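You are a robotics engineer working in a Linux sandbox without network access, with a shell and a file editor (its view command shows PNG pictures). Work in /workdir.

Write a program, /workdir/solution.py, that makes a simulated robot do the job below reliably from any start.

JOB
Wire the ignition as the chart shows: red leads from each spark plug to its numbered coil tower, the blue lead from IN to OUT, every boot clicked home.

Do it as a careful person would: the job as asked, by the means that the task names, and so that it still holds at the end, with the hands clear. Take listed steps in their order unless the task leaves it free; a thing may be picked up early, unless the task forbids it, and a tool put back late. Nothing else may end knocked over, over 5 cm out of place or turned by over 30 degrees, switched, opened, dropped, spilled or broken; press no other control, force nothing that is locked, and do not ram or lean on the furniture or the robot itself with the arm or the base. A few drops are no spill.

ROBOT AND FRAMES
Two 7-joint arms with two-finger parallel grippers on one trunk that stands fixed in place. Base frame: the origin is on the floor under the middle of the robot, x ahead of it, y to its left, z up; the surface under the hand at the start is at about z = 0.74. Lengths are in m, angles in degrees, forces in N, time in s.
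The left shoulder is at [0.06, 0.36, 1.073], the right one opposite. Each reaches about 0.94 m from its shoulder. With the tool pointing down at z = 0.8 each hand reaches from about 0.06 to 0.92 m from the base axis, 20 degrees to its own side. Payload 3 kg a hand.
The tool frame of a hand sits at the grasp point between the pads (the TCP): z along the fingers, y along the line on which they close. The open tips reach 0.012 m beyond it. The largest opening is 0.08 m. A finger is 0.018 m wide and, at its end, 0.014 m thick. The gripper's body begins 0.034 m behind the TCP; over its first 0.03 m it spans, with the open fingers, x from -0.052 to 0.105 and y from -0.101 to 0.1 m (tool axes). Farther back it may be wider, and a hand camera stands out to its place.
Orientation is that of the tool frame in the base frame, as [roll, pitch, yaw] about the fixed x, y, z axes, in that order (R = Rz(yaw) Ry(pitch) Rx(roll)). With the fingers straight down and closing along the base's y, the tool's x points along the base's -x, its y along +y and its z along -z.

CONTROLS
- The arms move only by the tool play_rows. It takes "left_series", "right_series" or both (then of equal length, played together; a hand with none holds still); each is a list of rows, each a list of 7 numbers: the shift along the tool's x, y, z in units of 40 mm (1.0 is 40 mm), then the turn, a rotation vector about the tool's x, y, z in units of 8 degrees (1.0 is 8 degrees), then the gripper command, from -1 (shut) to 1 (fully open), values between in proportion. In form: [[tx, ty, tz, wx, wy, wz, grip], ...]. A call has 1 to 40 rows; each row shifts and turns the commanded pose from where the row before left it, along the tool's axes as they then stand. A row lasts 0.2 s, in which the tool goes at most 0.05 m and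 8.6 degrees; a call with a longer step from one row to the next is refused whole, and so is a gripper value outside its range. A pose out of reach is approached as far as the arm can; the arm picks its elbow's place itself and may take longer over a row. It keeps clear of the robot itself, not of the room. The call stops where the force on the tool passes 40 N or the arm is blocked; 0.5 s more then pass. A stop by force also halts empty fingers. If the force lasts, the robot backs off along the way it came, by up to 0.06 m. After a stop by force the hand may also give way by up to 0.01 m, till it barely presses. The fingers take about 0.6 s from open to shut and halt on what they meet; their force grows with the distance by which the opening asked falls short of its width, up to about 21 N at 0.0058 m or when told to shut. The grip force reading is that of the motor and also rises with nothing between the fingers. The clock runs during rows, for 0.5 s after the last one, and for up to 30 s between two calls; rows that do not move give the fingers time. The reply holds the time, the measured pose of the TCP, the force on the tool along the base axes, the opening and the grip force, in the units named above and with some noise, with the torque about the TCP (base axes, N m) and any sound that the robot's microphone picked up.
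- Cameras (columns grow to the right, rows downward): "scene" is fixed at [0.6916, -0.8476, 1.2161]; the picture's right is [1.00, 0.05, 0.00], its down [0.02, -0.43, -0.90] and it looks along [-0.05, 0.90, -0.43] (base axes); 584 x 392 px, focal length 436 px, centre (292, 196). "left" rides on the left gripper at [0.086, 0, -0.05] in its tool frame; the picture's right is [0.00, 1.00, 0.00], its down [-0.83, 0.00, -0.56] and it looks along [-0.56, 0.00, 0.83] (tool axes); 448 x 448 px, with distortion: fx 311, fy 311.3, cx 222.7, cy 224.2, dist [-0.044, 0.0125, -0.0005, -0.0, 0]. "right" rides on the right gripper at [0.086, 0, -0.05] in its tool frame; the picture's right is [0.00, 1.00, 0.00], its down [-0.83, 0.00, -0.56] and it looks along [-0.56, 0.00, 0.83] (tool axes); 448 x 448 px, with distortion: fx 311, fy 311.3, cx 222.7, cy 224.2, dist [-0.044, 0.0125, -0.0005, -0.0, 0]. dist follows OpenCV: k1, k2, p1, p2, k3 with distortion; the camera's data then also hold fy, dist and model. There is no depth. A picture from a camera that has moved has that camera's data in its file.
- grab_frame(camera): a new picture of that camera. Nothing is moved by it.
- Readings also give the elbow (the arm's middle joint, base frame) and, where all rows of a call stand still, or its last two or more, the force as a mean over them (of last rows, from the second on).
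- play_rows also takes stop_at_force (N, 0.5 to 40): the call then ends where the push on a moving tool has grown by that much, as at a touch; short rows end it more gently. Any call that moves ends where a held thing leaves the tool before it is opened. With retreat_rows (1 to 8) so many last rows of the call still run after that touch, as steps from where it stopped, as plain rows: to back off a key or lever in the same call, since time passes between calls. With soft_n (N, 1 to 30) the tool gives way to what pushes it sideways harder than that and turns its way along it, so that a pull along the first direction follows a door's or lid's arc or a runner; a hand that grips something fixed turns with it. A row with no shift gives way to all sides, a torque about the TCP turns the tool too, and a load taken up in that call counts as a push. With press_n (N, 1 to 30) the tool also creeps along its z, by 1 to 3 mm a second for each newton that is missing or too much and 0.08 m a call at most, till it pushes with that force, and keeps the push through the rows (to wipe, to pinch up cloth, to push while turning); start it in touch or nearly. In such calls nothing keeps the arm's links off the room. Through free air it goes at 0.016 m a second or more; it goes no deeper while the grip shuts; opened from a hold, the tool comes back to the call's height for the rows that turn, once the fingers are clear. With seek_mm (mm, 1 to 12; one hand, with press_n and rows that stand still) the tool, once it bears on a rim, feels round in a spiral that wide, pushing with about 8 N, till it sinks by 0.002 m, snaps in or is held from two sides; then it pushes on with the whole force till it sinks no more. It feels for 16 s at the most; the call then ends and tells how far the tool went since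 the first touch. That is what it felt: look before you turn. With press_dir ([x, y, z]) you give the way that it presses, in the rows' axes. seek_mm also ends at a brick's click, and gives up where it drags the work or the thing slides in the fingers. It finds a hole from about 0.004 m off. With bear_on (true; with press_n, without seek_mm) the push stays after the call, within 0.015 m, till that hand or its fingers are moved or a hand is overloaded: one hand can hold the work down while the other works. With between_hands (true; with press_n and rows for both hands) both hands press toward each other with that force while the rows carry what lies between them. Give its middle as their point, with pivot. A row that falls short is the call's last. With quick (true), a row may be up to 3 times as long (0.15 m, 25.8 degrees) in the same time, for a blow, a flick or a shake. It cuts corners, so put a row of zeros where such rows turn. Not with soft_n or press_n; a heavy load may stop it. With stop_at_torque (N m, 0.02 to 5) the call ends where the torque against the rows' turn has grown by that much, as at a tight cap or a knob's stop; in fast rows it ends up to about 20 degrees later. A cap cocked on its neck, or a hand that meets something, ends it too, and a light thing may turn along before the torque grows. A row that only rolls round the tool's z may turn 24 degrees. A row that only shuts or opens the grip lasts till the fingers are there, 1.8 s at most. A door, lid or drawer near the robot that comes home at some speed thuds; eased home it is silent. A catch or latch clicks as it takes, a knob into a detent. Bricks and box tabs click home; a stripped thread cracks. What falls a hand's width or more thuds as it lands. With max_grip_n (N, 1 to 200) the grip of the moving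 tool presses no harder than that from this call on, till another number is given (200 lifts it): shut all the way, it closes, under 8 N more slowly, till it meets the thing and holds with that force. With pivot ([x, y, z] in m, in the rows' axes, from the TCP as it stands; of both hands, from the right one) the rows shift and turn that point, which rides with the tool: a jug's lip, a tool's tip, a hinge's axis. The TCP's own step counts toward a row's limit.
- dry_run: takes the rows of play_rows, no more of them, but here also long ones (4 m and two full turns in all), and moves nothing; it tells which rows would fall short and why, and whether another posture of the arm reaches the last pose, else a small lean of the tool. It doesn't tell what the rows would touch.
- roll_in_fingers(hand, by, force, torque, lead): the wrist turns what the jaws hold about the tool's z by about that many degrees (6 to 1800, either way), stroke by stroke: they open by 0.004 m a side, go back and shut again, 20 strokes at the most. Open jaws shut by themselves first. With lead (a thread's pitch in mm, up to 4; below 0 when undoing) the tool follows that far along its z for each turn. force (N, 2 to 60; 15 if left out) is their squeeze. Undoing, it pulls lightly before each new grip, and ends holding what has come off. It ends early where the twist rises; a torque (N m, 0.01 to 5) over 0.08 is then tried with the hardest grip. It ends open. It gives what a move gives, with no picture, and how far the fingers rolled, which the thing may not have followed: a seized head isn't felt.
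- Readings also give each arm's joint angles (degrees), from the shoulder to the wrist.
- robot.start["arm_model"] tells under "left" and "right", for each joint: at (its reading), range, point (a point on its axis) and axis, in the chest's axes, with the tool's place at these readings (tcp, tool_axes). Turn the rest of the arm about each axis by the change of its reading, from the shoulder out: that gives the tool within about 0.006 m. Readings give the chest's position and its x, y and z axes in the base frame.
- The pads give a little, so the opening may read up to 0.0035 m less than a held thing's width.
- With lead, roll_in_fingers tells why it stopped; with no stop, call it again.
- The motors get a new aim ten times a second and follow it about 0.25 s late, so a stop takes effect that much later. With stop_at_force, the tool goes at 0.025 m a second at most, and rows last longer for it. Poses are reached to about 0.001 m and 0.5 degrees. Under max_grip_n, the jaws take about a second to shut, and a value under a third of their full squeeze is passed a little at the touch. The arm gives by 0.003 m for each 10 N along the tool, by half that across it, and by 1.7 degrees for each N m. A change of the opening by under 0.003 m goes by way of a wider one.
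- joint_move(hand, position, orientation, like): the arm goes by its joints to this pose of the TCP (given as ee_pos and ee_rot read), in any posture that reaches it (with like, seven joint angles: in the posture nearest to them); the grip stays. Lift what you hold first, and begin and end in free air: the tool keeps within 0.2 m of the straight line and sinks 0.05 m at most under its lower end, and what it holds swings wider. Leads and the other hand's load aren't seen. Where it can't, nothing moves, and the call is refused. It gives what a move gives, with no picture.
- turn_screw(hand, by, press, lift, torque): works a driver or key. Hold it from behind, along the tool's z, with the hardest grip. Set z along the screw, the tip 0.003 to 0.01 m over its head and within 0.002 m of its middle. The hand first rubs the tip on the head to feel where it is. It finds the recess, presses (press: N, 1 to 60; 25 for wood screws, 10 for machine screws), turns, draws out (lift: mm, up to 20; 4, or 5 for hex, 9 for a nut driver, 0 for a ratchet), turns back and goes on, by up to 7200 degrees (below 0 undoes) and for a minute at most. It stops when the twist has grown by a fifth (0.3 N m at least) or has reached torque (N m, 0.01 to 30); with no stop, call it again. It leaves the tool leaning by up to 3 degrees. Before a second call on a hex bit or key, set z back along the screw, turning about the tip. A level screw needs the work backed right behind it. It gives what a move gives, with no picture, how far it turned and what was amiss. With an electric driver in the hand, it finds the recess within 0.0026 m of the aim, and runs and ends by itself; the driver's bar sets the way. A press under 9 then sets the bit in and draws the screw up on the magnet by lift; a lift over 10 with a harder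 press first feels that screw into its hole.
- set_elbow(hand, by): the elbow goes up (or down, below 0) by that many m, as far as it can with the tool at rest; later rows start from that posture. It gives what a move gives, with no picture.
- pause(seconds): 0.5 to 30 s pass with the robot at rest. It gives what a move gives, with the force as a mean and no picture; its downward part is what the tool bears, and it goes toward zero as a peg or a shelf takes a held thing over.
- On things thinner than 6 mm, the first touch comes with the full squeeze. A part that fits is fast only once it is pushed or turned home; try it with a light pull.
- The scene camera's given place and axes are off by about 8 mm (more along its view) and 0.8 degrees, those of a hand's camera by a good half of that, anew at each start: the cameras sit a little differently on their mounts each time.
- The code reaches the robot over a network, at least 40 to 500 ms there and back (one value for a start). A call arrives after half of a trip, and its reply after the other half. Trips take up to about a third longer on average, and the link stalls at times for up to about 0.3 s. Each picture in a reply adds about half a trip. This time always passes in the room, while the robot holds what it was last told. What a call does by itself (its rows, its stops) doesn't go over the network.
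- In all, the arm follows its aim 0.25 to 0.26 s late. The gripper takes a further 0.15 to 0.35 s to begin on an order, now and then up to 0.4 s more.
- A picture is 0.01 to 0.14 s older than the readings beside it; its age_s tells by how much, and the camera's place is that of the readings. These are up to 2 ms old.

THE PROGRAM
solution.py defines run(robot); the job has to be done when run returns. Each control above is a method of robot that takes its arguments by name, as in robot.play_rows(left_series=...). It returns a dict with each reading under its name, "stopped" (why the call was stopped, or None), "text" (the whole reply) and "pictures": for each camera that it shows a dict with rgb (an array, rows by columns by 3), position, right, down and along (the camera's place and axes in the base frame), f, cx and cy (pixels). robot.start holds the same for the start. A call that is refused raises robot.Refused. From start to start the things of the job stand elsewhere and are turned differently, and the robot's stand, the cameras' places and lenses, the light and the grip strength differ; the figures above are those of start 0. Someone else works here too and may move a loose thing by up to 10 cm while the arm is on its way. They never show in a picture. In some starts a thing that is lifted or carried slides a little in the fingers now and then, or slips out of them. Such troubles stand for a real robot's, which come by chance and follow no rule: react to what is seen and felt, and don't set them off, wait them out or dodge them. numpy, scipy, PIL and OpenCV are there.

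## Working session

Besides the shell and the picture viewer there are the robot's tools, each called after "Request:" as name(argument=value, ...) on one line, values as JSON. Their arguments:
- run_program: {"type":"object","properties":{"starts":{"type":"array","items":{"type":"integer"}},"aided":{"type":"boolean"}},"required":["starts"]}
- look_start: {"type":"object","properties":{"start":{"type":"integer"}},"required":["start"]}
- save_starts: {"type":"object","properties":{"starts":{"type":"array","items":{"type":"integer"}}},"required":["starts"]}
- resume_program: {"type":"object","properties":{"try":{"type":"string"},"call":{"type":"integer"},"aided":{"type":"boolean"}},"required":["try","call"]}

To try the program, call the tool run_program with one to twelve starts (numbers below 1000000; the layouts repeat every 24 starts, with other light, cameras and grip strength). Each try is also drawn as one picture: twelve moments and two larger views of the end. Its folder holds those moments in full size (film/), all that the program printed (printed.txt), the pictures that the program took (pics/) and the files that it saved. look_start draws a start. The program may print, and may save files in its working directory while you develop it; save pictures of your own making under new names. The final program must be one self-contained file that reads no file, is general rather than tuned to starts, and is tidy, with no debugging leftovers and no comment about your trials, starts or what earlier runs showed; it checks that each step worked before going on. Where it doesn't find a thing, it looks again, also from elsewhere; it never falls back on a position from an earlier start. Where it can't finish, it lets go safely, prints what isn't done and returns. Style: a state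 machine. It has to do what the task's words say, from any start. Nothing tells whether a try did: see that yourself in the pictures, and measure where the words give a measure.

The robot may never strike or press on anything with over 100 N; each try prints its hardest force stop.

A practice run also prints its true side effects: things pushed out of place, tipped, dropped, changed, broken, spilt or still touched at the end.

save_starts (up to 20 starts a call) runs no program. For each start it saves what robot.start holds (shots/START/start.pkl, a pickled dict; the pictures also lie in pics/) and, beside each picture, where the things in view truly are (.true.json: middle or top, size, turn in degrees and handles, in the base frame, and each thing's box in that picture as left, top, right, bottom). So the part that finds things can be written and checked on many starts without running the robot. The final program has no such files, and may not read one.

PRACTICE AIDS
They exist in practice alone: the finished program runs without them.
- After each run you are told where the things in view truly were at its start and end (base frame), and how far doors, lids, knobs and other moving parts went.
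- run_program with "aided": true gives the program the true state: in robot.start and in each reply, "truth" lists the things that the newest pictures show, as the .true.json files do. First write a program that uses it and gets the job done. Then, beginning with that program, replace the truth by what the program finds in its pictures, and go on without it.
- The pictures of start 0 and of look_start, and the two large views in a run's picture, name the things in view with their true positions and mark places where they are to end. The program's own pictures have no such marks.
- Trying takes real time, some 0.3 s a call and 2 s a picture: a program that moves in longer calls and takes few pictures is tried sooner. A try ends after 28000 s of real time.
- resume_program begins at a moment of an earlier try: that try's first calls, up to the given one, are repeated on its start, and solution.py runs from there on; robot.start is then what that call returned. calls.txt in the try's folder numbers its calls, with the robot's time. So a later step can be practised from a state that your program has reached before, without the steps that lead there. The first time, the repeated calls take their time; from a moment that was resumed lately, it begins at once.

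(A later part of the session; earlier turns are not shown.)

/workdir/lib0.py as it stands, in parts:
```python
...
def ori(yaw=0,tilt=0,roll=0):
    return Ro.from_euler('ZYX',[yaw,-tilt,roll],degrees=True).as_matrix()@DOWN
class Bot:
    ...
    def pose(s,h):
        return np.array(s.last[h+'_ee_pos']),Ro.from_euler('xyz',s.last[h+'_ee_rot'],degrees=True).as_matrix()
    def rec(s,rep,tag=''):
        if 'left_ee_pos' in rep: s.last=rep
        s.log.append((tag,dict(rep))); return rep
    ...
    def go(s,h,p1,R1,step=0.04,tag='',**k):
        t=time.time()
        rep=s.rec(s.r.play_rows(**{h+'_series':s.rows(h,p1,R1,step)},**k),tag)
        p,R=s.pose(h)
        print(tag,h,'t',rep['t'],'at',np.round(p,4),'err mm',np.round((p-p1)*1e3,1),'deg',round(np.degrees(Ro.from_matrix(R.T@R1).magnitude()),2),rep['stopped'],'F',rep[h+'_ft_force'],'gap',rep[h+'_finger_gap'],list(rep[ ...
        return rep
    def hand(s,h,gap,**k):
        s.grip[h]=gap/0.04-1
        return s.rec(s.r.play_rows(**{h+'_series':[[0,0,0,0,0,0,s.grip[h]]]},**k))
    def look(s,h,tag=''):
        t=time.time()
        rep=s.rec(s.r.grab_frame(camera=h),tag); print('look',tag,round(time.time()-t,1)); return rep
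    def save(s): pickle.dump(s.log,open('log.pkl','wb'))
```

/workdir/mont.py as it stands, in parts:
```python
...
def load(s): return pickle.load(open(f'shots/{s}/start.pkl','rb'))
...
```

```bash
cd /workdir; ls runs/003_start1 runs/003_start1/pics | head -30; cut -c1-260 runs/003_start1/printed.txt | grep -v '^look' | head -70;  tail -1 runs/003_start1/printed.txt | cut -c1-500
```

```text
runs/003_start1:
calls.txt
film
film.png
log.pkl
pics
printed.txt
solution.py

runs/003_start1/pics:
000_left.json
000_left.png
000_right.json
000_right.png
000_scene.json
000_scene.png
002_left.json
002_left.png
004_left.json
004_left.png
007_left.json
007_left.png
009_left.json
009_left.png
012_left.json
012_left.png
014_left.json
014_left.png
016_left.json
016_left.png
 left t 1.8 at [0.6613 0.1427 0.9201] err mm [1.3 2.7 0.1] deg 0.1 None F [0.5, 0.1, 0.7] gap 0.0803 [] real 0.7
t: 1.8
left_ee_pos: [0.6613, 0.1427, 0.9201]
left_ee_rot: [180.0, -0.1, 180.0]
left_ft_force: [0.5, 0.1, 0.7]
left_moment: [0.02, 0.01, 0.01]
left_finger_gap: 0.0803
left_grasp_force: 0.1
left_joint angles: [13.7, 25.7, 6.7, 106.4, -3.9, 48.2, 22.4]
left_elbow: [0.2607, 0.3017, 1.3229]
right_ee_pos: [0.4629, -0.2643, 1.0941]
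right_ee_rot: [-180.0, 0.0, -180.0]
right_ft_force: [0.1, -0.5, 0.0]
right_moment: [0.02, 0.05, -0.02]
right_finger_gap: 0.0799
right_grasp_force: 0.0
right_joint angles: [5.7, -24.6, 6.9, 140.3, 3.2, 64.1, 10.7]
right_elbow: [0.0031, -0.3581, 1.3932]
left joints allow a turn about the tool's z of: [260.0, -130.0]
chest position: [0.0, -0.0003, 1.0731]
chest axes: [[1.0, -0.0001, -0.0002], [0.0001, 1.0, 0.0], [0.0002, 0.0, 1.0]] dict_keys(['stopped', 'text', 't', 'left_ee_pos', 'left_ee_rot', 'left_ft_force', 'left_moment', 'left_finger_gap', 'left_grasp_force', 'left_joint angles', 'left_elbow', 'right_ee_p
 left t 3.3 at [0.7176 0.1367 0.861 ] err mm [-2.4 -3.3  1. ] deg 0.14 None F [-0.3, -0.4, -0.3] gap 0.0803 [] real 0.6
 left t 5.6 at [0.7409 0.2488 0.8682] err mm [ 0.9 -1.2 -1.8] deg 0.25 None F [-1.2, 0.5, -0.7] gap 0.0803 [] real 0.9
 left t 8.7 at [0.6997 0.0804 0.8716] err mm [-0.3  0.4  1.6] deg 0.3 None F [-0.1, 0.2, -0.6] gap 0.0803 [] real 1.0
 left t 10.9 at [0.7607 0.1805 0.8988] err mm [ 0.7  0.5 -1.2] deg 0.39 None F [-0.1, 0.3, 0.3] gap 0.0803 [] real 0.7
 left t 12.8 at [0.7216 0.2018 0.8713] err mm [1.6 1.8 1.3] deg 0.33 None F [-0.4, -0.9, 0.2] gap 0.0803 [] real 0.6
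 left t 15.3 at [0.7591 0.1401 0.8181] err mm [-0.9  0.1 -1.9] deg 0.32 None F [0.4, -1.7, 0.4] gap 0.0803 [] real 0.7
 left t 17.5 at [0.7619 0.0386 0.8204] err mm [ 1.9 -1.4  0.4] deg 0.36 None F [-0.4, 0.0, 0.1] gap 0.0803 [] real 0.7
 left t 20.8 at [0.6793 0.2501 1.019 ] err mm [-0.7  0.1 -1. ] deg 0.22 None F [0.4, 0.3, 0.1] gap 0.0803 [] real 1.0
 left t 22.7 at [0.6588 0.2509 0.9012] err mm [-1.2  0.9  1.2] deg 0.1 None F [0.1, -0.1, 0.6] gap 0.0803 [] real 0.6
 left t 24.7 at [0.5497 0.3499 1.0003] err mm [-0.3 -0.1  0.3] deg 0.14 None F [-0.5, -0.5, -0.1] gap 0.0803 [] real 0.7
0.0402 27.0
0.0261 28.3
0.0 29.8
 right t 32.4 at [ 0.659  -0.1399  0.9208] err mm [-1.   0.1  0.8] deg 0.2 None F [-0.7, 0.2, -0.7] gap 0.0799 [] real 1.0
t: 32.4
left_ee_pos: [0.5498, 0.3506, 1.0018]
left_ee_rot: [-179.9, 0.1, 179.9]
left_ft_force: [0.7, 0.2, 1.0]
left_moment: [0.01, 0.0, -0.02]
left_finger_gap: 0.0
left_grasp_force: 16.9
left_joint angles: [9.3, -4.8, -8.2, 135.2, -0.7, 49.4, 1.5]
left_elbow: [0.1136, 0.3617, 1.3954]
right_ee_pos: [0.659, -0.1399, 0.9208]
right_ee_rot: [-180.0, -0.2, -180.0]
right_ft_force: [-0.7, 0.2, -0.7]
right_moment: [-0.01, -0.02, 0.0]
right_finger_gap: 0.0799
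right_grasp_force: 0.0
right_joint angles: [10.4, 25.8, 10.7, 106.4, -6.2, 48.5, 24.2]
right_elbow: [0.2632, -0.3077, 1.3219]
right joints allow a turn about the tool's z of: [100.0, -260.0]
chest position: [-0.0006, -0.0003, 1.0731]
chest axes: [[1.0, 0.0001, 0.0004], [-0.0001, 1.0, 0.0001], [-0.0004, -0.0001, 1.0]] dict_keys(['stopped', 'text', 't', 'left_ee_pos', 'left_ee_rot', 'left_ft_force', 'left_moment', 'left_finger_gap', 'left_grasp_force', 'left_joint angles', 'left_elbow', 'rig
 right t 34.0 at [ 0.7184 -0.14    0.8603] err mm [-1.6  0.   0.3] deg 0.2 None F [-0.2, -0.7, 0.5] gap 0.0799 [] real 0.6
 right t 36.4 at [ 0.7424 -0.2508  0.8688] err mm [ 2.4 -0.8 -1.2] deg 0.37 None F [-1.0, 0.2, 0.5] gap 0.0799 [] real 1.1
 right t 39.5 at [ 0.6999 -0.0802  0.8685] err mm [-0.1 -0.2 -1.5] deg 0.44 None F [0.3, -0.4, 0.2] gap 0.0799 [] real 1.2
 right t 41.6 at [ 0.7593 -0.1785  0.9016] err mm [-0.7  1.5  1.6] deg 0.59 None F [0.0, -0.2, 0.3] gap 0.0799 [] real 0.9
 right t 43.7 at [ 0.7227 -0.2022  0.8689] err mm [ 2.7 -2.2 -1.1] deg 0.26 None F [0.3, 0.8, -0.3] gap 0.0799 [] real 0.8
 right t 46.2 at [ 0.7615 -0.1399  0.8191] err mm [ 1.5  0.1 -0.9] deg 0.1 None F [-0.3, 0.4, -0.1] gap 0.0799 [] real 1.3
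 right t 48.4 at [ 0.7585 -0.0369  0.8215] err mm [-1.5  3.1  1.5] deg 0.1 None F [0.1, 0.3, 0.0] gap 0.0799 [] real 0.9
 right t 51.7 at [ 0.6785 -0.2532  1.0191] err mm [-1.5 -3.2 -0.9] deg 0.3 None F [0.2, -0.1, -0.2] gap 0.0799 [] real 1.6
 right t 53.4 at [ 0.6623 -0.2456  0.9014] err mm [2.3 4.4 1.4] deg 0.36 None F [0.5, 0.6, 0.5] gap 0.0799 [] real 0.7
 right t 55.7 at [ 0.5469 -0.3515  0.9966] err mm [-3.1 -1.5 -3.4] deg 0.46 None F [-0.6, 1.0, -0.4] gap 0.0799 [] real 1.2
0.0402 58.2
0.026 59.7
0.0002 61.2
{'stopped': None, 'text': 'left hand would fall short: row 5 (row 5: the arm is stretched; short by 0.044 m and 1.0 degrees; no clear posture reaches the last pose from here)', 'left hand would fall short': 'row 5 (row 5: the arm is stretched; short by 0.044 m
{'stopped': None, 'text': 'left hand would fall short: row 5 (row 5: the arm is stretched; short by 0.044 m and 1.0 degrees; no clear posture reaches the last pose from here)', 'left hand would fall short': 'row 5 (row 5: the arm is stretched; short by 0.044 m and 1.0 degrees; no clear posture reaches the last pose from here)', 'truth': [{'name': 'red lead', 'centre': [0.722, 0.138, 0.744], 'corners': [[0.74, 0.24, 0.748], [0.669, 0.226, 0.748], [0.709, 0.065, 0.743], [0.763, 0.073, 0.743]], 'to
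```

```bash
cd /workdir; cat > vl.py <<'E'
import pickle,sys,numpy as np,cv2
def mont(ims,cols,out,labels=None):
    ims=[np.ascontiguousarray(i) for i in ims]
    if labels:
        for i,l in zip(ims,labels): cv2.putText(i,str(l),(5,i.shape[0]-8),0,0.6,(255,255,0),2)
    while len(ims)%cols: ims.append(np.zeros_like(ims[0]))
    cv2.imwrite(out,np.vstack([np.hstack(ims[i:i+cols]) for i in range(0,len(ims),cols)])[...,::-1])
if __name__=='__main__':
    L=pickle.load(open(sys.argv[1]+'/log.pkl','rb'))
    ims=[];lab=[]
    for tag,r in L:
        if r.get('pictures') and tag!='start' and (len(sys.argv)<3 or any(tag.startswith(a) for a in sys.argv[2:])):
            for c,p in r['pictures'].items():
                im=p['rgb']
                if c=='scene': im=cv2.resize(im,(448,300)); im=np.vstack([im,np.zeros((148,448,3),np.uint8)])
                else: im=im[::-1,::-1]
                ims.append(im);lab.append(tag)
    mont(ims,4,'v/a.png',lab)
E
python3 vl.py runs/003_start1 left
```

```text
(no output)
```

View /workdir/v/a.png

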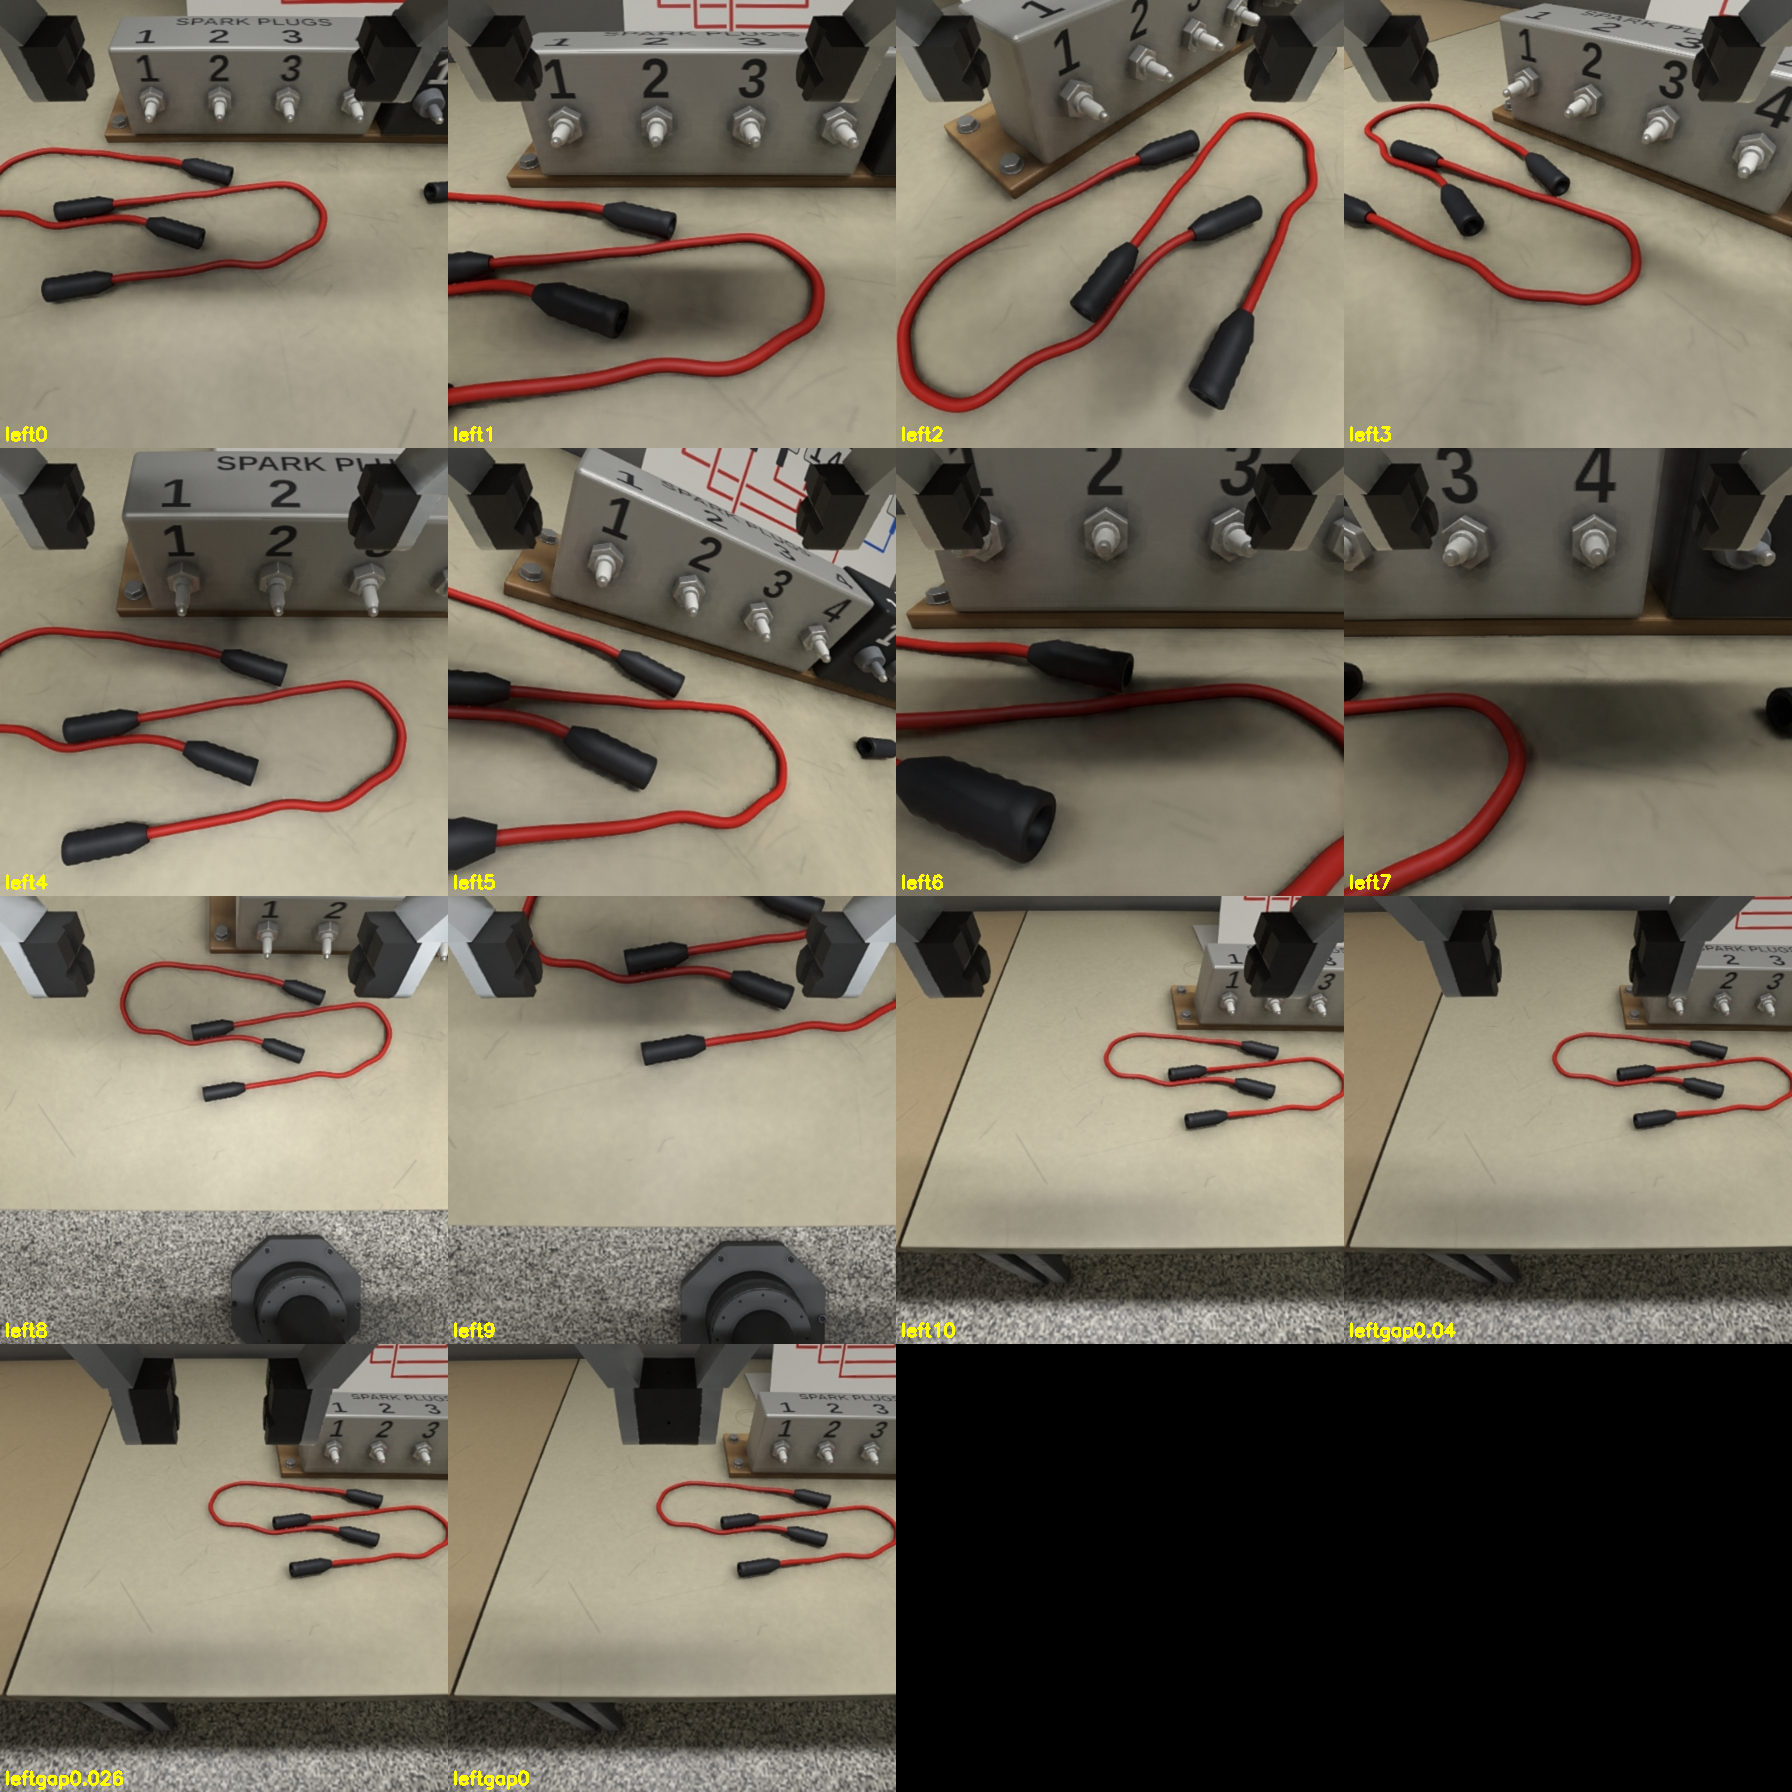

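```bash
cd /workdir; cat > sfm.py <<'E'
import pickle,sys,numpy as np,cv2
from scipy.spatial.transform import Rotation as Ro
from scipy.optimize import least_squares
np.set_printoptions(precision=4,suppress=True,linewidth=200)
def views(run,h):
    L=pickle.load(open(run+'/log.pkl','rb')); V=[]
    for tag,r in L:
        if h in r.get('pictures',{}) and 'gap' not in tag:
            p=r['pictures'][h]
            R=Ro.from_euler('xyz',r[h+'_ee_rot'],degrees=True).as_matrix()
            Rc=np.array([p['right'],p['down'],p['along']]).T; Rc=Ro.from_matrix(Rc).as_matrix()
            V.append(dict(tag=tag,p=p,R=R,t=np.array(r[h+'_ee_pos']),Rc=Rc,c=np.array(p['position'])))
    return V
def und(p,uv):
    K=np.array([[p['f'],0,p['cx']],[0,p['fy'],p['cy']],[0,0,1]])
    return cv2.undistortPoints(np.array(uv,float).reshape(-1,1,2),K,p['dist']).reshape(-1,2)
def cam(v,x):
    return v['c']+v['Rc']@x[:3], v['Rc']@Ro.from_rotvec(x[3:6]).as_matrix()
def rays(v,x,n):
    c,R=cam(v,x); 
    n=(n-x[7:9])/(1+x[6]); n=n*(1-x[9]*(n**2).sum(1,keepdims=True))
    d=np.c_[n,np.ones(len(n))]@R.T
    return c,d/np.linalg.norm(d,axis=1,keepdims=True)
def pairres(V,x,i,j,a,b):
    c1,d1=rays(V[i],x,a); c2,d2=rays(V[j],x,b)
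    n=np.cross(d1,d2); nn=np.linalg.norm(n,axis=1)+1e-9
    s=np.einsum('ij,ij->i',np.cross(c2-c1,d2),n)/nn**2; t=np.einsum('ij,ij->i',np.cross(c2-c1,d1),n)/nn**2
    return (n@(c2-c1))/nn/np.hypot(s,t)*311,(c1+d1*s[:,None]+c2+d2*t[:,None])/2
if __name__=='__main__':
  out={}
  for h in ('left','right'):
    V=views(sys.argv[1],h)
    for v in V[:12]: print(v['tag'],v['R'].T@(v['c']-v['t']),np.degrees(Ro.from_matrix(v['R'].T@v['Rc']).as_rotvec()),v['p']['age_s'])
    sift=cv2.AffineFeature_create(cv2.SIFT_create(contrastThreshold=0.02,enable_precise_upscale=True),2)
    for v in V:
        g=cv2.cvtColor(v['p']['rgb'],cv2.COLOR_RGB2GRAY); m=np.full(g.shape,255,np.uint8); m[300:,:110]=0; m[300:,335:]=0
        k,v['d']=sift.detectAndCompute(g,m); v['k']=und(v['p'],[q.pt for q in k])
    M=[]; x=np.zeros(10)
    for i in range(len(V)):
        for j in range(i):
            mm=cv2.BFMatcher(crossCheck=True).match(V[i]['d'],V[j]['d']); mm=[m for m in mm if m.distance<150]
            if len(mm)<5: continue
            a=V[i]['k'][[m.queryIdx for m in mm]]; b=V[j]['k'][[m.trainIdx for m in mm]]
            r,P=pairres(V,x,i,j,a,b); ok=(abs(r)<15)&(P[:,2]>0.71)&(P[:,2]<0.95)&(P[:,0]>0.5)&(P[:,0]<1.2)
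            if ok.sum(): M.append((i,j,a[ok],b[ok]))
    f=lambda x:np.concatenate([pairres(V,x,*m)[0] for m in M])
    for n in (6,7,9,10):
        for sc in (3,1,0.5):
            r=least_squares(lambda y:f(np.r_[y,np.zeros(10-n)]),x[:n],loss='cauchy',f_scale=sc,x_scale=0.01); x=np.r_[r.x,np.zeros(10-n)]
        print(h,n,x[:3]*1e3,np.degrees(x[3:6]),x[6],x[7:9]*311,x[9],len(r.fun),np.median(abs(r.fun)),r.cost)
    out[h]=x
  pickle.dump(out,open(sys.argv[1]+'/cal.pkl','wb'))
E
python3 sfm.py runs/003_start1
```

```text
Traceback (most recent call last):
  File "/workdir/sfm.py", line 32, in <module>
    V=views(sys.argv[1],h)
  File "/workdir/sfm.py", line 10, in views
    R=Ro.from_euler('xyz',r[h+'_ee_rot'],degrees=True).as_matrix()
                          ~^^^^^^^^^^^^^
KeyError: 'left_ee_rot'
```

```bash
cd /workdir; python3 -c "
import pickle
L=pickle.load(open('runs/003_start1/log.pkl','rb'))
r=L[2][1]; print(r.keys(), r['text'], {k:v for k,v in r['pictures']['left'].items() if k!='rgb'})
print(L[1][1].keys())
"
python3 - <<'E'
s=open('/workdir/sfm.py').read()
s=s.replace("""    for tag,r in L:
        if h in r.get('pictures',{}) and 'gap' not in tag:
            p=r['pictures'][h]
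""","""    for tag,q in L:
        if 'left_ee_rot' in q: r=q
        if h in q.get('pictures',{}) and 'gap' not in tag:
            p=q['pictures'][h]
""")
open('/workdir/sfm.py','w').write(s)
E
python3 sfm.py runs/003_start1
```

```text
dict_keys(['stopped', 'text', 'taken', 'truth', 'pictures']) taken {'position': array([0.5752, 0.143 , 0.9712]), 'right': array([ 4.e-04,  1.e+00, -1.e-04]), 'down': array([ 8.270e-01, -4.000e-04,  5.622e-01]), 'along': array([ 5.622e-01, -3.000e-04, -8.270e-01]), 'f': 311.0, 'cx': 222.7, 'cy': 224.2, 'fy': 311.3, 'dist': array([-0.044 ,  0.0125, -0.0005, -0.    ,  0.    ]), 'model': 'radial', 'age_s': 0.118}
dict_keys(['stopped', 'text', 't', 'left_ee_pos', 'left_ee_rot', 'left_ft_force', 'left_moment', 'left_finger_gap', 'left_grasp_force', 'left_joint angles', 'left_elbow', 'right_ee_pos', 'right_ee_rot', 'right_ft_force', 'right_moment', 'right_finger_gap', 'right_grasp_force', 'right_joint angles', 'right_elbow', "left joints allow a turn about the tool's z of", 'chest position', 'chest axes', 'truth', 'pictures'])
start [ 0.0859  0.0003 -0.0508] [-26.7898 -26.8343  87.0955] 0.124
left0 [ 0.0862  0.0003 -0.0509] [-26.8651 -26.8825  87.081 ] 0.118
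left1 [ 0.0857  0.0005 -0.0502] [-26.8441 -26.8589  87.0341] 0.13
left2 [ 0.0865  0.0007 -0.051 ] [-26.97   -26.7155  86.901 ] 0.124
left3 [ 0.0862 -0.0004 -0.0505] [-26.7219 -26.8875  87.2961] 0.099
left4 [ 0.0858  0.001  -0.0507] [-26.8658 -26.772   86.894 ] 0.126
left5 [ 0.0854  0.001  -0.051 ] [-26.7853 -26.648   87.0171] 0.129
left6 [ 0.0862  0.0006 -0.0506] [-26.8099 -26.8231  87.1073] 0.108
left7 [ 0.0859  0.0005 -0.0508] [-26.7382 -26.8389  87.0701] 0.119
left8 [ 0.0861 -0.0002 -0.0506] [-26.8047 -26.7677  87.1757] 0.1
left9 [ 0.0863  0.0005 -0.0507] [-26.8124 -26.8673  87.0691] 0.11
left10 [ 0.0857  0.0001 -0.0507] [-26.8641 -26.9506  87.0135] 0.104
left 6 [-2.2031 -3.2336  5.9873] [ 0.3046  0.0541 -0.265 ] 0.0 [0. 0.] 0.0 3982 0.5644004235355713 893.5603862913548
left 7 [-2.1855 -3.2835  5.7697] [ 0.2944  0.0483 -0.2657] 0.0010261524757444896 [0. 0.] 0.0 3982 0.5706051699824635 893.4686869936718
left 9 [-2.1439 -3.4028  5.3464] [ 0.3835 -0.3832 -0.198 ] 0.002550352821859552 [-2.5851 -0.6894] 0.0 3982 0.5616665549851192 889.4626852591457
left 10 [-2.1608 -3.3405  5.4732] [ 0.5073 -0.3592 -0.204 ] 0.002455942408599184 [-2.4439 -1.3298] -0.004264626881735803 3982 0.5557148646534573 889.1657955528015
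start [ 0.0857 -0.0016 -0.0502] [-26.7879 -26.8224  87.0869] 0.126
right0 [ 0.0859 -0.0011 -0.0491] [-26.864  -26.9203  87.0557] 0.111
right1 [ 0.0859 -0.0017 -0.0506] [-26.7761 -26.8587  87.0692] 0.12
right2 [ 0.0874 -0.0013 -0.0502] [-26.7506 -26.9218  87.2486] 0.105
right3 [ 0.0858 -0.0009 -0.0506] [-26.8311 -26.7105  86.8744] 0.112
right4 [ 0.0851 -0.0018 -0.05  ] [-26.7395 -26.9617  87.2736] 0.116
right5 [ 0.0857 -0.0011 -0.0507] [-26.7553 -26.7811  87.0939] 0.103
right6 [ 0.0858 -0.0015 -0.0505] [-26.6994 -26.8411  87.1207] 0.115
right7 [ 0.086  -0.0015 -0.0502] [-26.7243 -26.8331  87.0973] 0.116
right8 [ 0.0859 -0.0012 -0.0505] [-26.8032 -26.8394  87.1248] 0.098
right9 [ 0.0857 -0.0014 -0.0509] [-26.8867 -26.8134  87.0925] 0.11
right10 [ 0.086  -0.0015 -0.0506] [-26.7411 -26.7431  87.078 ] 0.121
right 6 [-0.361   3.716  -2.9612] [-0.191  -0.4482 -0.1526] 0.0 [0. 0.] 0.0 4781 0.5041121365828886 975.4139706531574
right 7 [-0.418   3.6486 -3.1824] [-0.2093 -0.4321 -0.1503] 0.0014463091522342968 [0. 0.] 0.0 4781 0.5065251961805359 975.1777289300301
right 9 [-0.3914  3.6578 -3.0901] [-0.3696 -0.5625 -0.1143] 0.0018386699229446578 [-0.8349  0.9386] 0.0 4781 0.5010016894849272 974.2269382015827
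right 10 [-0.3507  3.6549 -3.5444] [-0.5435 -0.5569 -0.1091] 0.0009454233094339809 [-0.7701  1.8945] 0.009548971398363823 4781 0.49693951733428404 971.5764592674421
```

```bash
cd /workdir; python3 - <<'E'
import pickle,numpy as np
from scipy.spatial.transform import Rotation as Ro
for s in range(0,24,3):
    d=pickle.load(open(f'shots/{s}/start.pkl','rb'))
    p=d['pictures']['right']; R=Ro.from_euler('xyz',d['right_ee_rot'],degrees=True).as_matrix()
    print(np.round(R.T@(p['position']-d['right_ee_pos']),4))
from vl import *
L=dict(pickle.load(open('runs/003_start1/log.pkl','rb')))
def crop(t,x,y,w=220,hh=150):
    h='left' if 'left' in t else 'right'
    return cv2.resize(L[t]['pictures'][h]['rgb'][::-1,::-1][y:y+hh,x:x+w],None,fx=3.5,fy=3.5,interpolation=cv2.INTER_CUBIC)
g=lambda im:(255*(im/255.)**0.55).astype(np.uint8)
mont([crop('left2',130,0),crop('right3',110,30),g(crop('left8',0,0)),g(crop('left9',228,0)),crop('right2',110,0),crop('right4',110,70)],2,'v/a.png')
E
```

```text
[ 0.0873 -0.0006 -0.0504]
[ 0.0844  0.0002 -0.0505]
[ 0.0844 -0.0006 -0.0503]
[ 0.0848 -0.0013 -0.0506]
[ 0.0871 -0.0012 -0.0503]
[ 0.0862  0.0013 -0.0504]
[ 0.0868 -0.0013 -0.0504]
[ 0.0854  0.0019 -0.0504]
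```

View /workdir/v/a.png

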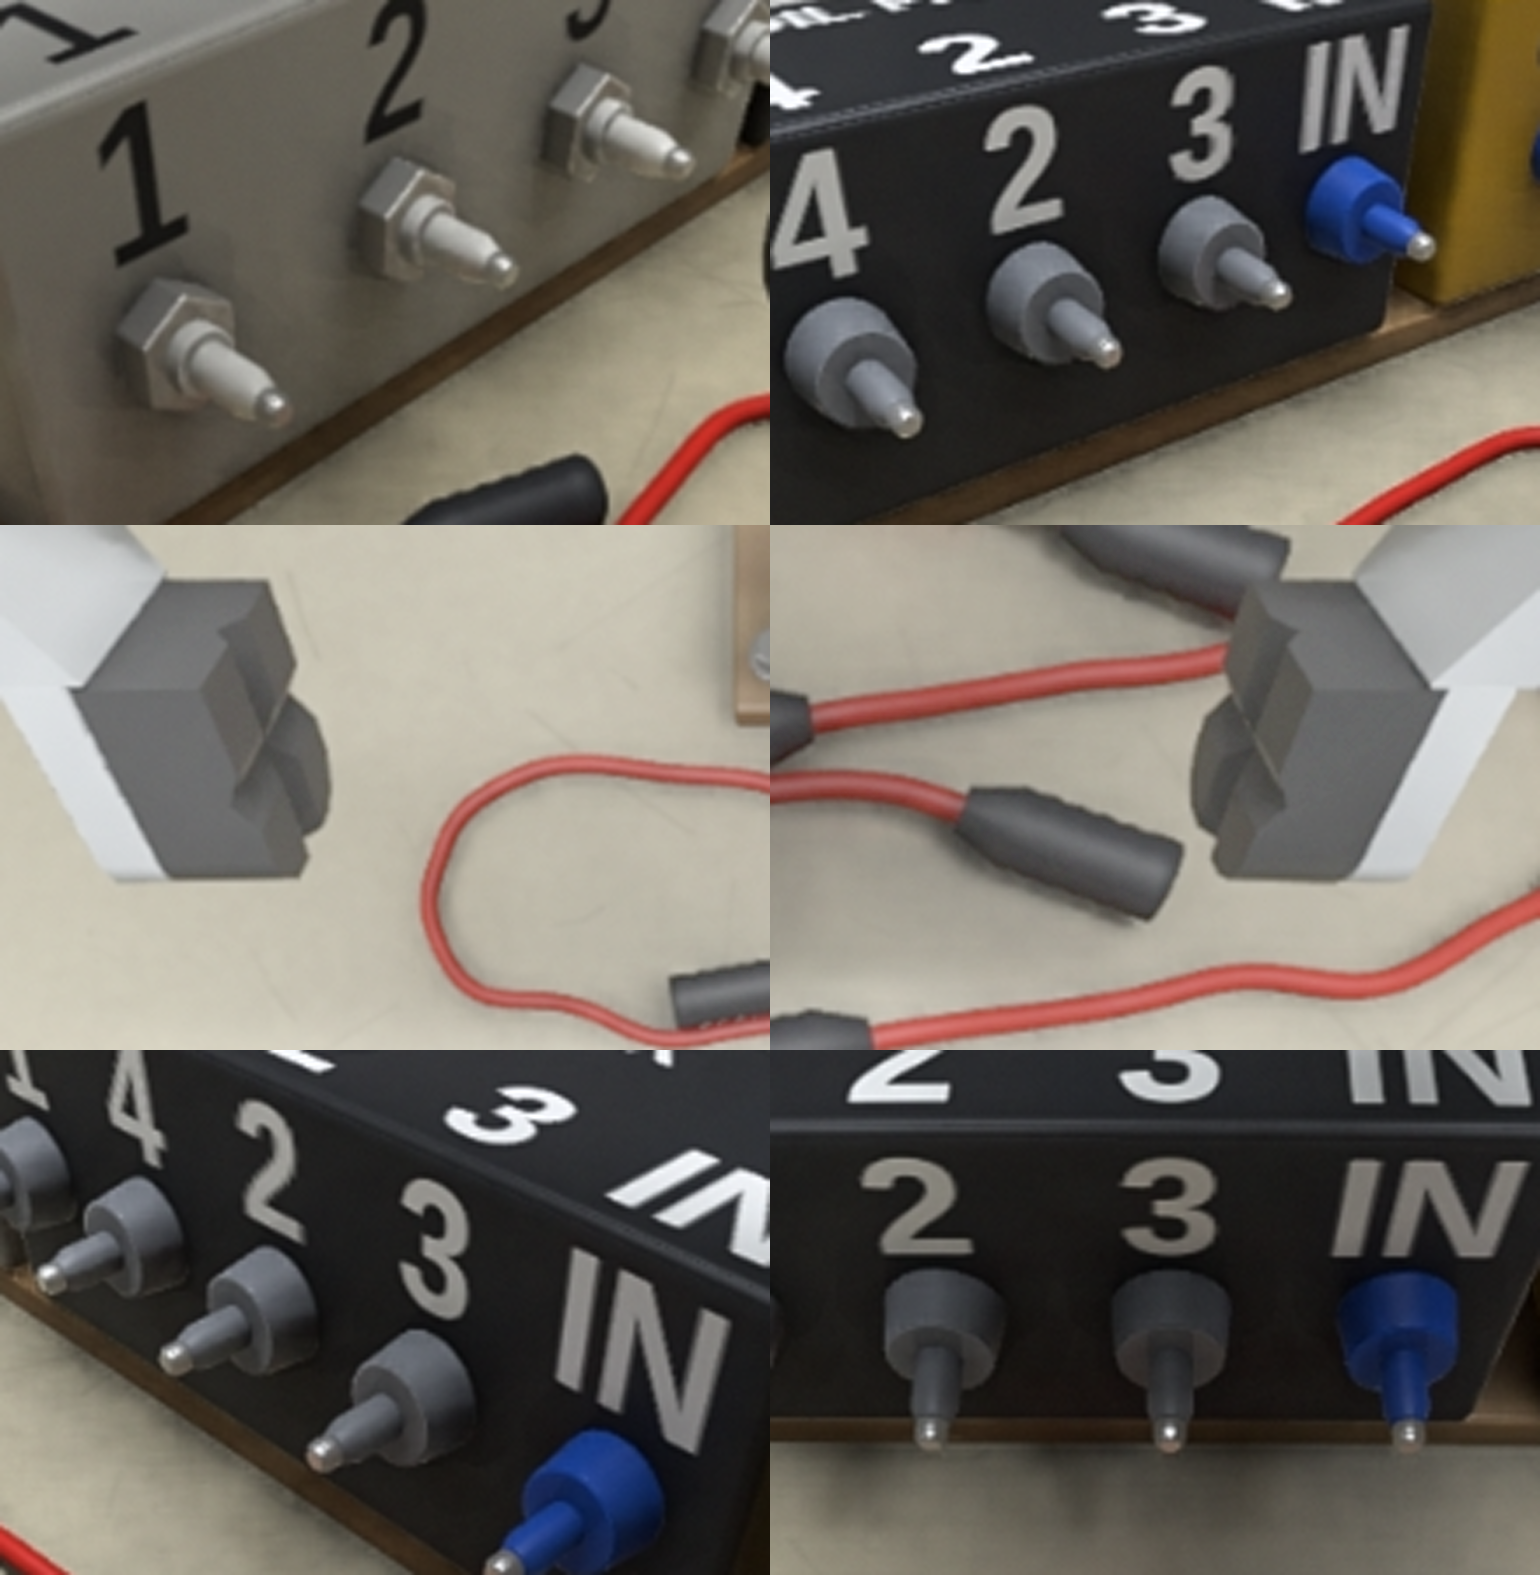

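```bash
cd /workdir; cat > geo.py <<'E'
from sfm import *
from vl import mont
run='runs/003_start1'; C=pickle.load(open(run+'/cal.pkl','rb'))
C={'left':np.r_[np.array([-2.2031,-3.2336,5.9873])/1e3,np.radians([0.3046,0.0541,-0.265]),0,0,0,0],'right':np.r_[np.array([-0.361,3.716,-2.9612])/1e3,np.radians([-0.191,-0.4482,-0.1526]),0,0,0,0]}
V={v['tag']:dict(v,x=C[h]) for h in C for v in views(run,h)}
def tri(obs):
    A=np.zeros((3,3));b=np.zeros(3);S=[]
    for t,uv in obs:
        c,d=rays(V[t],V[t]['x'],und(V[t]['p'],[uv])); d=d[0]; M=np.eye(3)-np.outer(d,d); A+=M;b+=M@c;S.append((M,c))
    P=np.linalg.solve(A,b); return P,np.array([np.linalg.norm(M@(P-c))*1e3 for M,c in S])
def proj(v,P):
    c,R=cam(v,v['x']); p=v['p']; q=(P-c)@R; n=q[...,:2]/q[...,2:]; r2=(n**2).sum(-1,keepdims=True); k=p['dist']
    m=n*(1+k[0]*r2+k[1]*r2**2); m[...,0]+=2*k[2]*n[...,0]*n[...,1]; m[...,1]+=k[2]*(r2[...,0]+2*n[...,1]**2)
    return (m*[p['f'],p['fy']]+[p['cx'],p['cy']]).astype(np.float32)
def rect(v,o,a,b,w,h):
    j,i=np.meshgrid(np.arange(w),np.arange(h)); P=np.array(o)+j[...,None]*np.array(a)+i[...,None]*np.array(b)
    return cv2.remap(v['p']['rgb'],proj(v,P),None,cv2.INTER_CUBIC)
if __name__=='__main__':
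    O={'right3':(110,30,770,0),'right2':(110,0,0,1050),'right4':(110,70,770,1050),'left2':(130,0,0,0)}
    def o(t,x,y): a=O[t]; return t,(447-(a[0]+(x-a[2]+.5)/3.5-.5),447-(a[1]+(y-a[3]+.5)/3.5-.5))
    print('tip4',tri([o('right3',906,420),o('right2',51,1279)]))
    print('tip2',tri([o('right3',1106,352),o('right2',175,1358),o('right4',931,1435)]))
    print('tip3',tri([o('right3',1276,294),o('right2',321,1453),o('right4',1170,1436)]))
    print('tipIN',tri([o('right3',1420,245),o('right2',503,1567),o('right4',1408,1437)]))
    print('N botright',tri([o('right3',1396,131),o('right2',696,1455),o('right4',1493,1257)]))
    print('I topleft',tri([o('right3',1310,46),o('right2',571,1248),o('right4',1350,1160)]))
    print('2 botright',tri([o('right3',1063,222),o('right2',302,1244),o('right4',973,1254)]))
    print('4 bot',tri([o('right3',857,275),o('right2',163,1166)]))
    print('top 2 botright',tri([o('right3',1031,62),o('right2',322,1073),o('right4',949,1103)]))
E
python3 geo.py
```

```text
tip4 (array([ 0.797 , -0.0904,  0.7957]), array([0.1896, 0.1896]))
tip2 (array([ 0.7969, -0.1359,  0.7958]), array([0.4859, 0.556 , 0.8212]))
tip3 (array([ 0.7965, -0.1808,  0.7963]), array([0.6018, 0.5022, 0.8794]))
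tipIN (array([ 0.7968, -0.2258,  0.7964]), array([0.5435, 0.2437, 0.7005]))
N botright (array([ 0.8254, -0.2413,  0.8123]), array([0.515 , 0.3779, 0.5082]))
I topleft (array([ 0.8257, -0.2107,  0.8356]), array([0.5657, 0.4325, 0.7633]))
2 botright (array([ 0.8263, -0.144 ,  0.8114]), array([0.758 , 0.7914, 0.7913]))
4 bot (array([ 0.8271, -0.0966,  0.8117]), array([0.7028, 0.7028]))
top 2 botright (array([ 0.8339, -0.1438,  0.8405]), array([0.7054, 0.5714, 1.0995]))
```

```bash
cd /workdir; python3 - <<'E'
from geo import *
ims=[]
s=0.0004
for t in ['left0','left1','left2','left3','right0','right1','right3']:
    ims.append(rect(V[t],[0.827,0.27,0.85],[0,-s,0],[0,0,-s],1600,200))
for t in ['left0','right0']:
    ims.append(rect(V[t],[0.90,0.27,0.84],[0,-s,0],[-s,0,0],1600,200))
mont(ims,1,'v/a.png')
E
```

```text
(no output)
```

View /workdir/v/a.png

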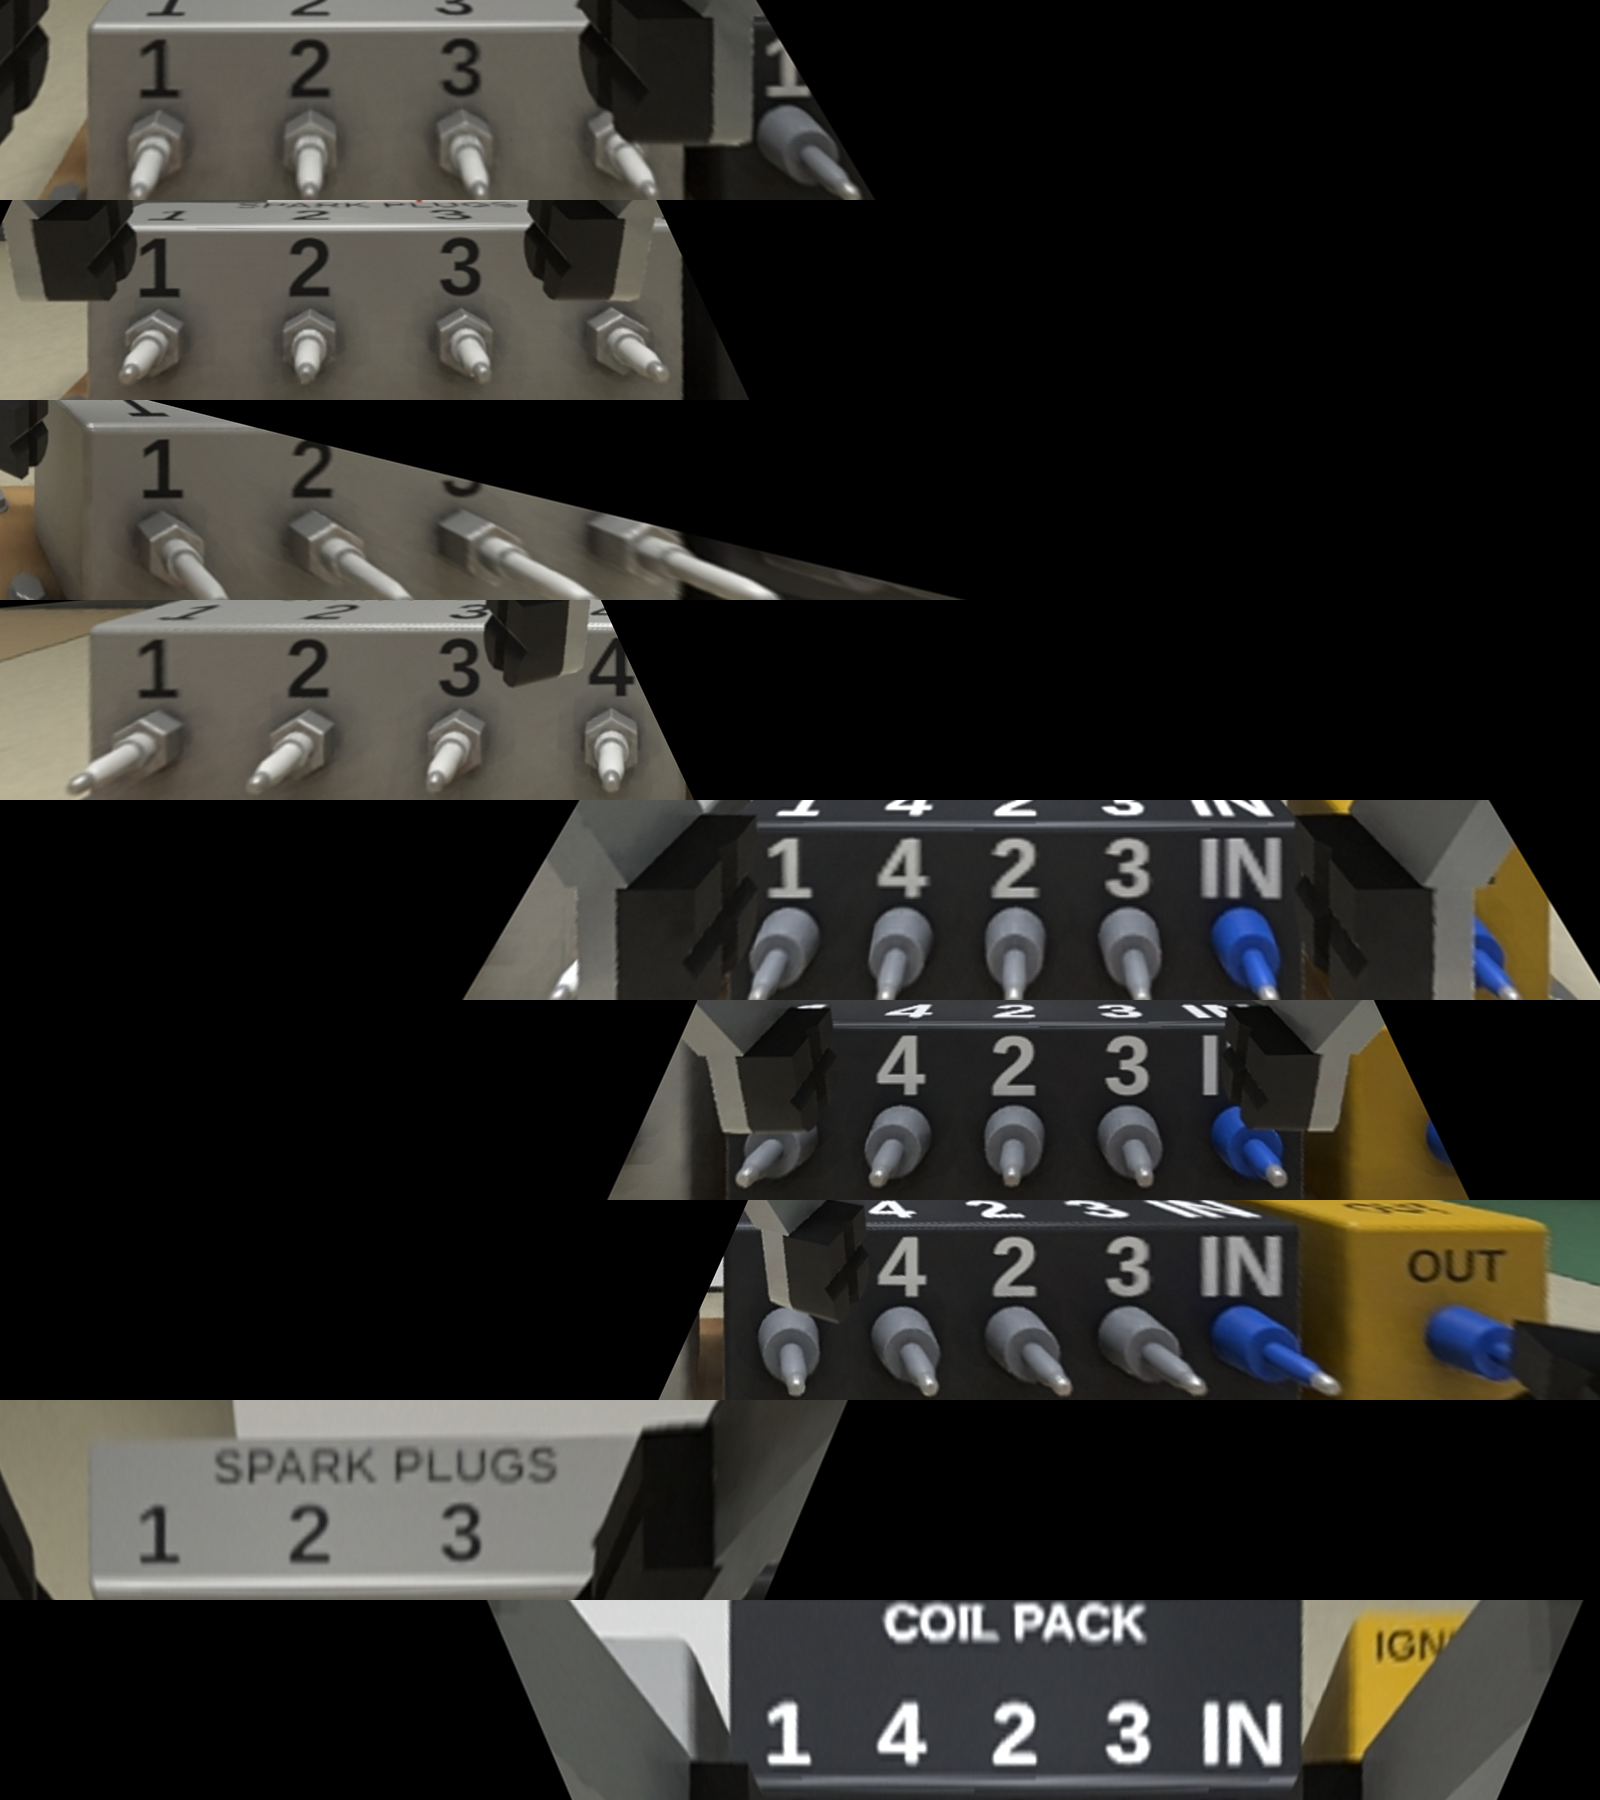

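```bash
cd /workdir
cat lib0.py > solution.py; cat >> solution.py <<'E'
def run(robot):
    b=Bot(robot)
    b.rec(robot.start,'start')
    def pause(t=0.5): return b.rec(robot.pause(seconds=t))
    b.go('right',[0.5,-0.2,1.05],ori(90,56))
    b.hand('left',0.03)
    for y in (0,90):
        b.go('left',[0.5,0.12,0.97],ori(y)); pause(); b.look('right',f'hand{y}')
    b.go('right',[0.45,-0.3,1.05],ori(0))
    h='left'
    c=np.array([0.665,0.249,0.749]); R=ori(100,18)
    b.hand(h,0.04)
    b.go(h,c+[0,0,0.05],R); b.look(h,'above')
    b.go(h,c+[0,0,0.012],R); pause()
    r=b.go(h,c+[0,0,-0.004],R,stop_at_force=4); print(r['text'].split('\n')[0:3]); b.look(h,'down')
    p,_=b.pose(h); b.go(h,p+[0,0,0.001],R)
    r=b.hand(h,0); print(r['left_finger_gap'],r['left_grasp_force'],r['left_ft_force']); b.look(h,'shut')
    b.go(h,c+[0,0,0.10],R); pause(); b.look(h,'up'); b.look('scene','sc1')
    R=ori(0,18)
    b.go(h,[0.72,0.2064,0.85],R); pause(); b.look(h,'turned');b.look('scene','sc2')
    b.go('right',[0.66,-0.08,0.88],ori(70,25)); 
    b.go(h,[0.76,0.2064,0.80],R); pause(); b.go(h,[0.76,0.2064,0.80],R); pause(); b.look(h,'pre'); b.look('right','side')
    for x in np.arange(0.764,0.80,0.003):
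        r=b.go(h,[x,0.2064,0.80],R,stop_at_force=25)
        print([l for l in r['text'].split('\n') if not l.startswith(('left_','right_','chest','t:'))], r['left_moment'])
        if r['stopped'] or abs(r['left_ft_force'][0])>25: break
    b.look(h,'in'); b.look('right','side2')
    b.hand(h,0.03); p,_=b.pose(h); b.go(h,p+[-0.02,0,0.06],R); b.look(h,'after'); b.look('right','side3');b.look('scene','sc3')
    b.save()
E
```

```text
(no output)
```

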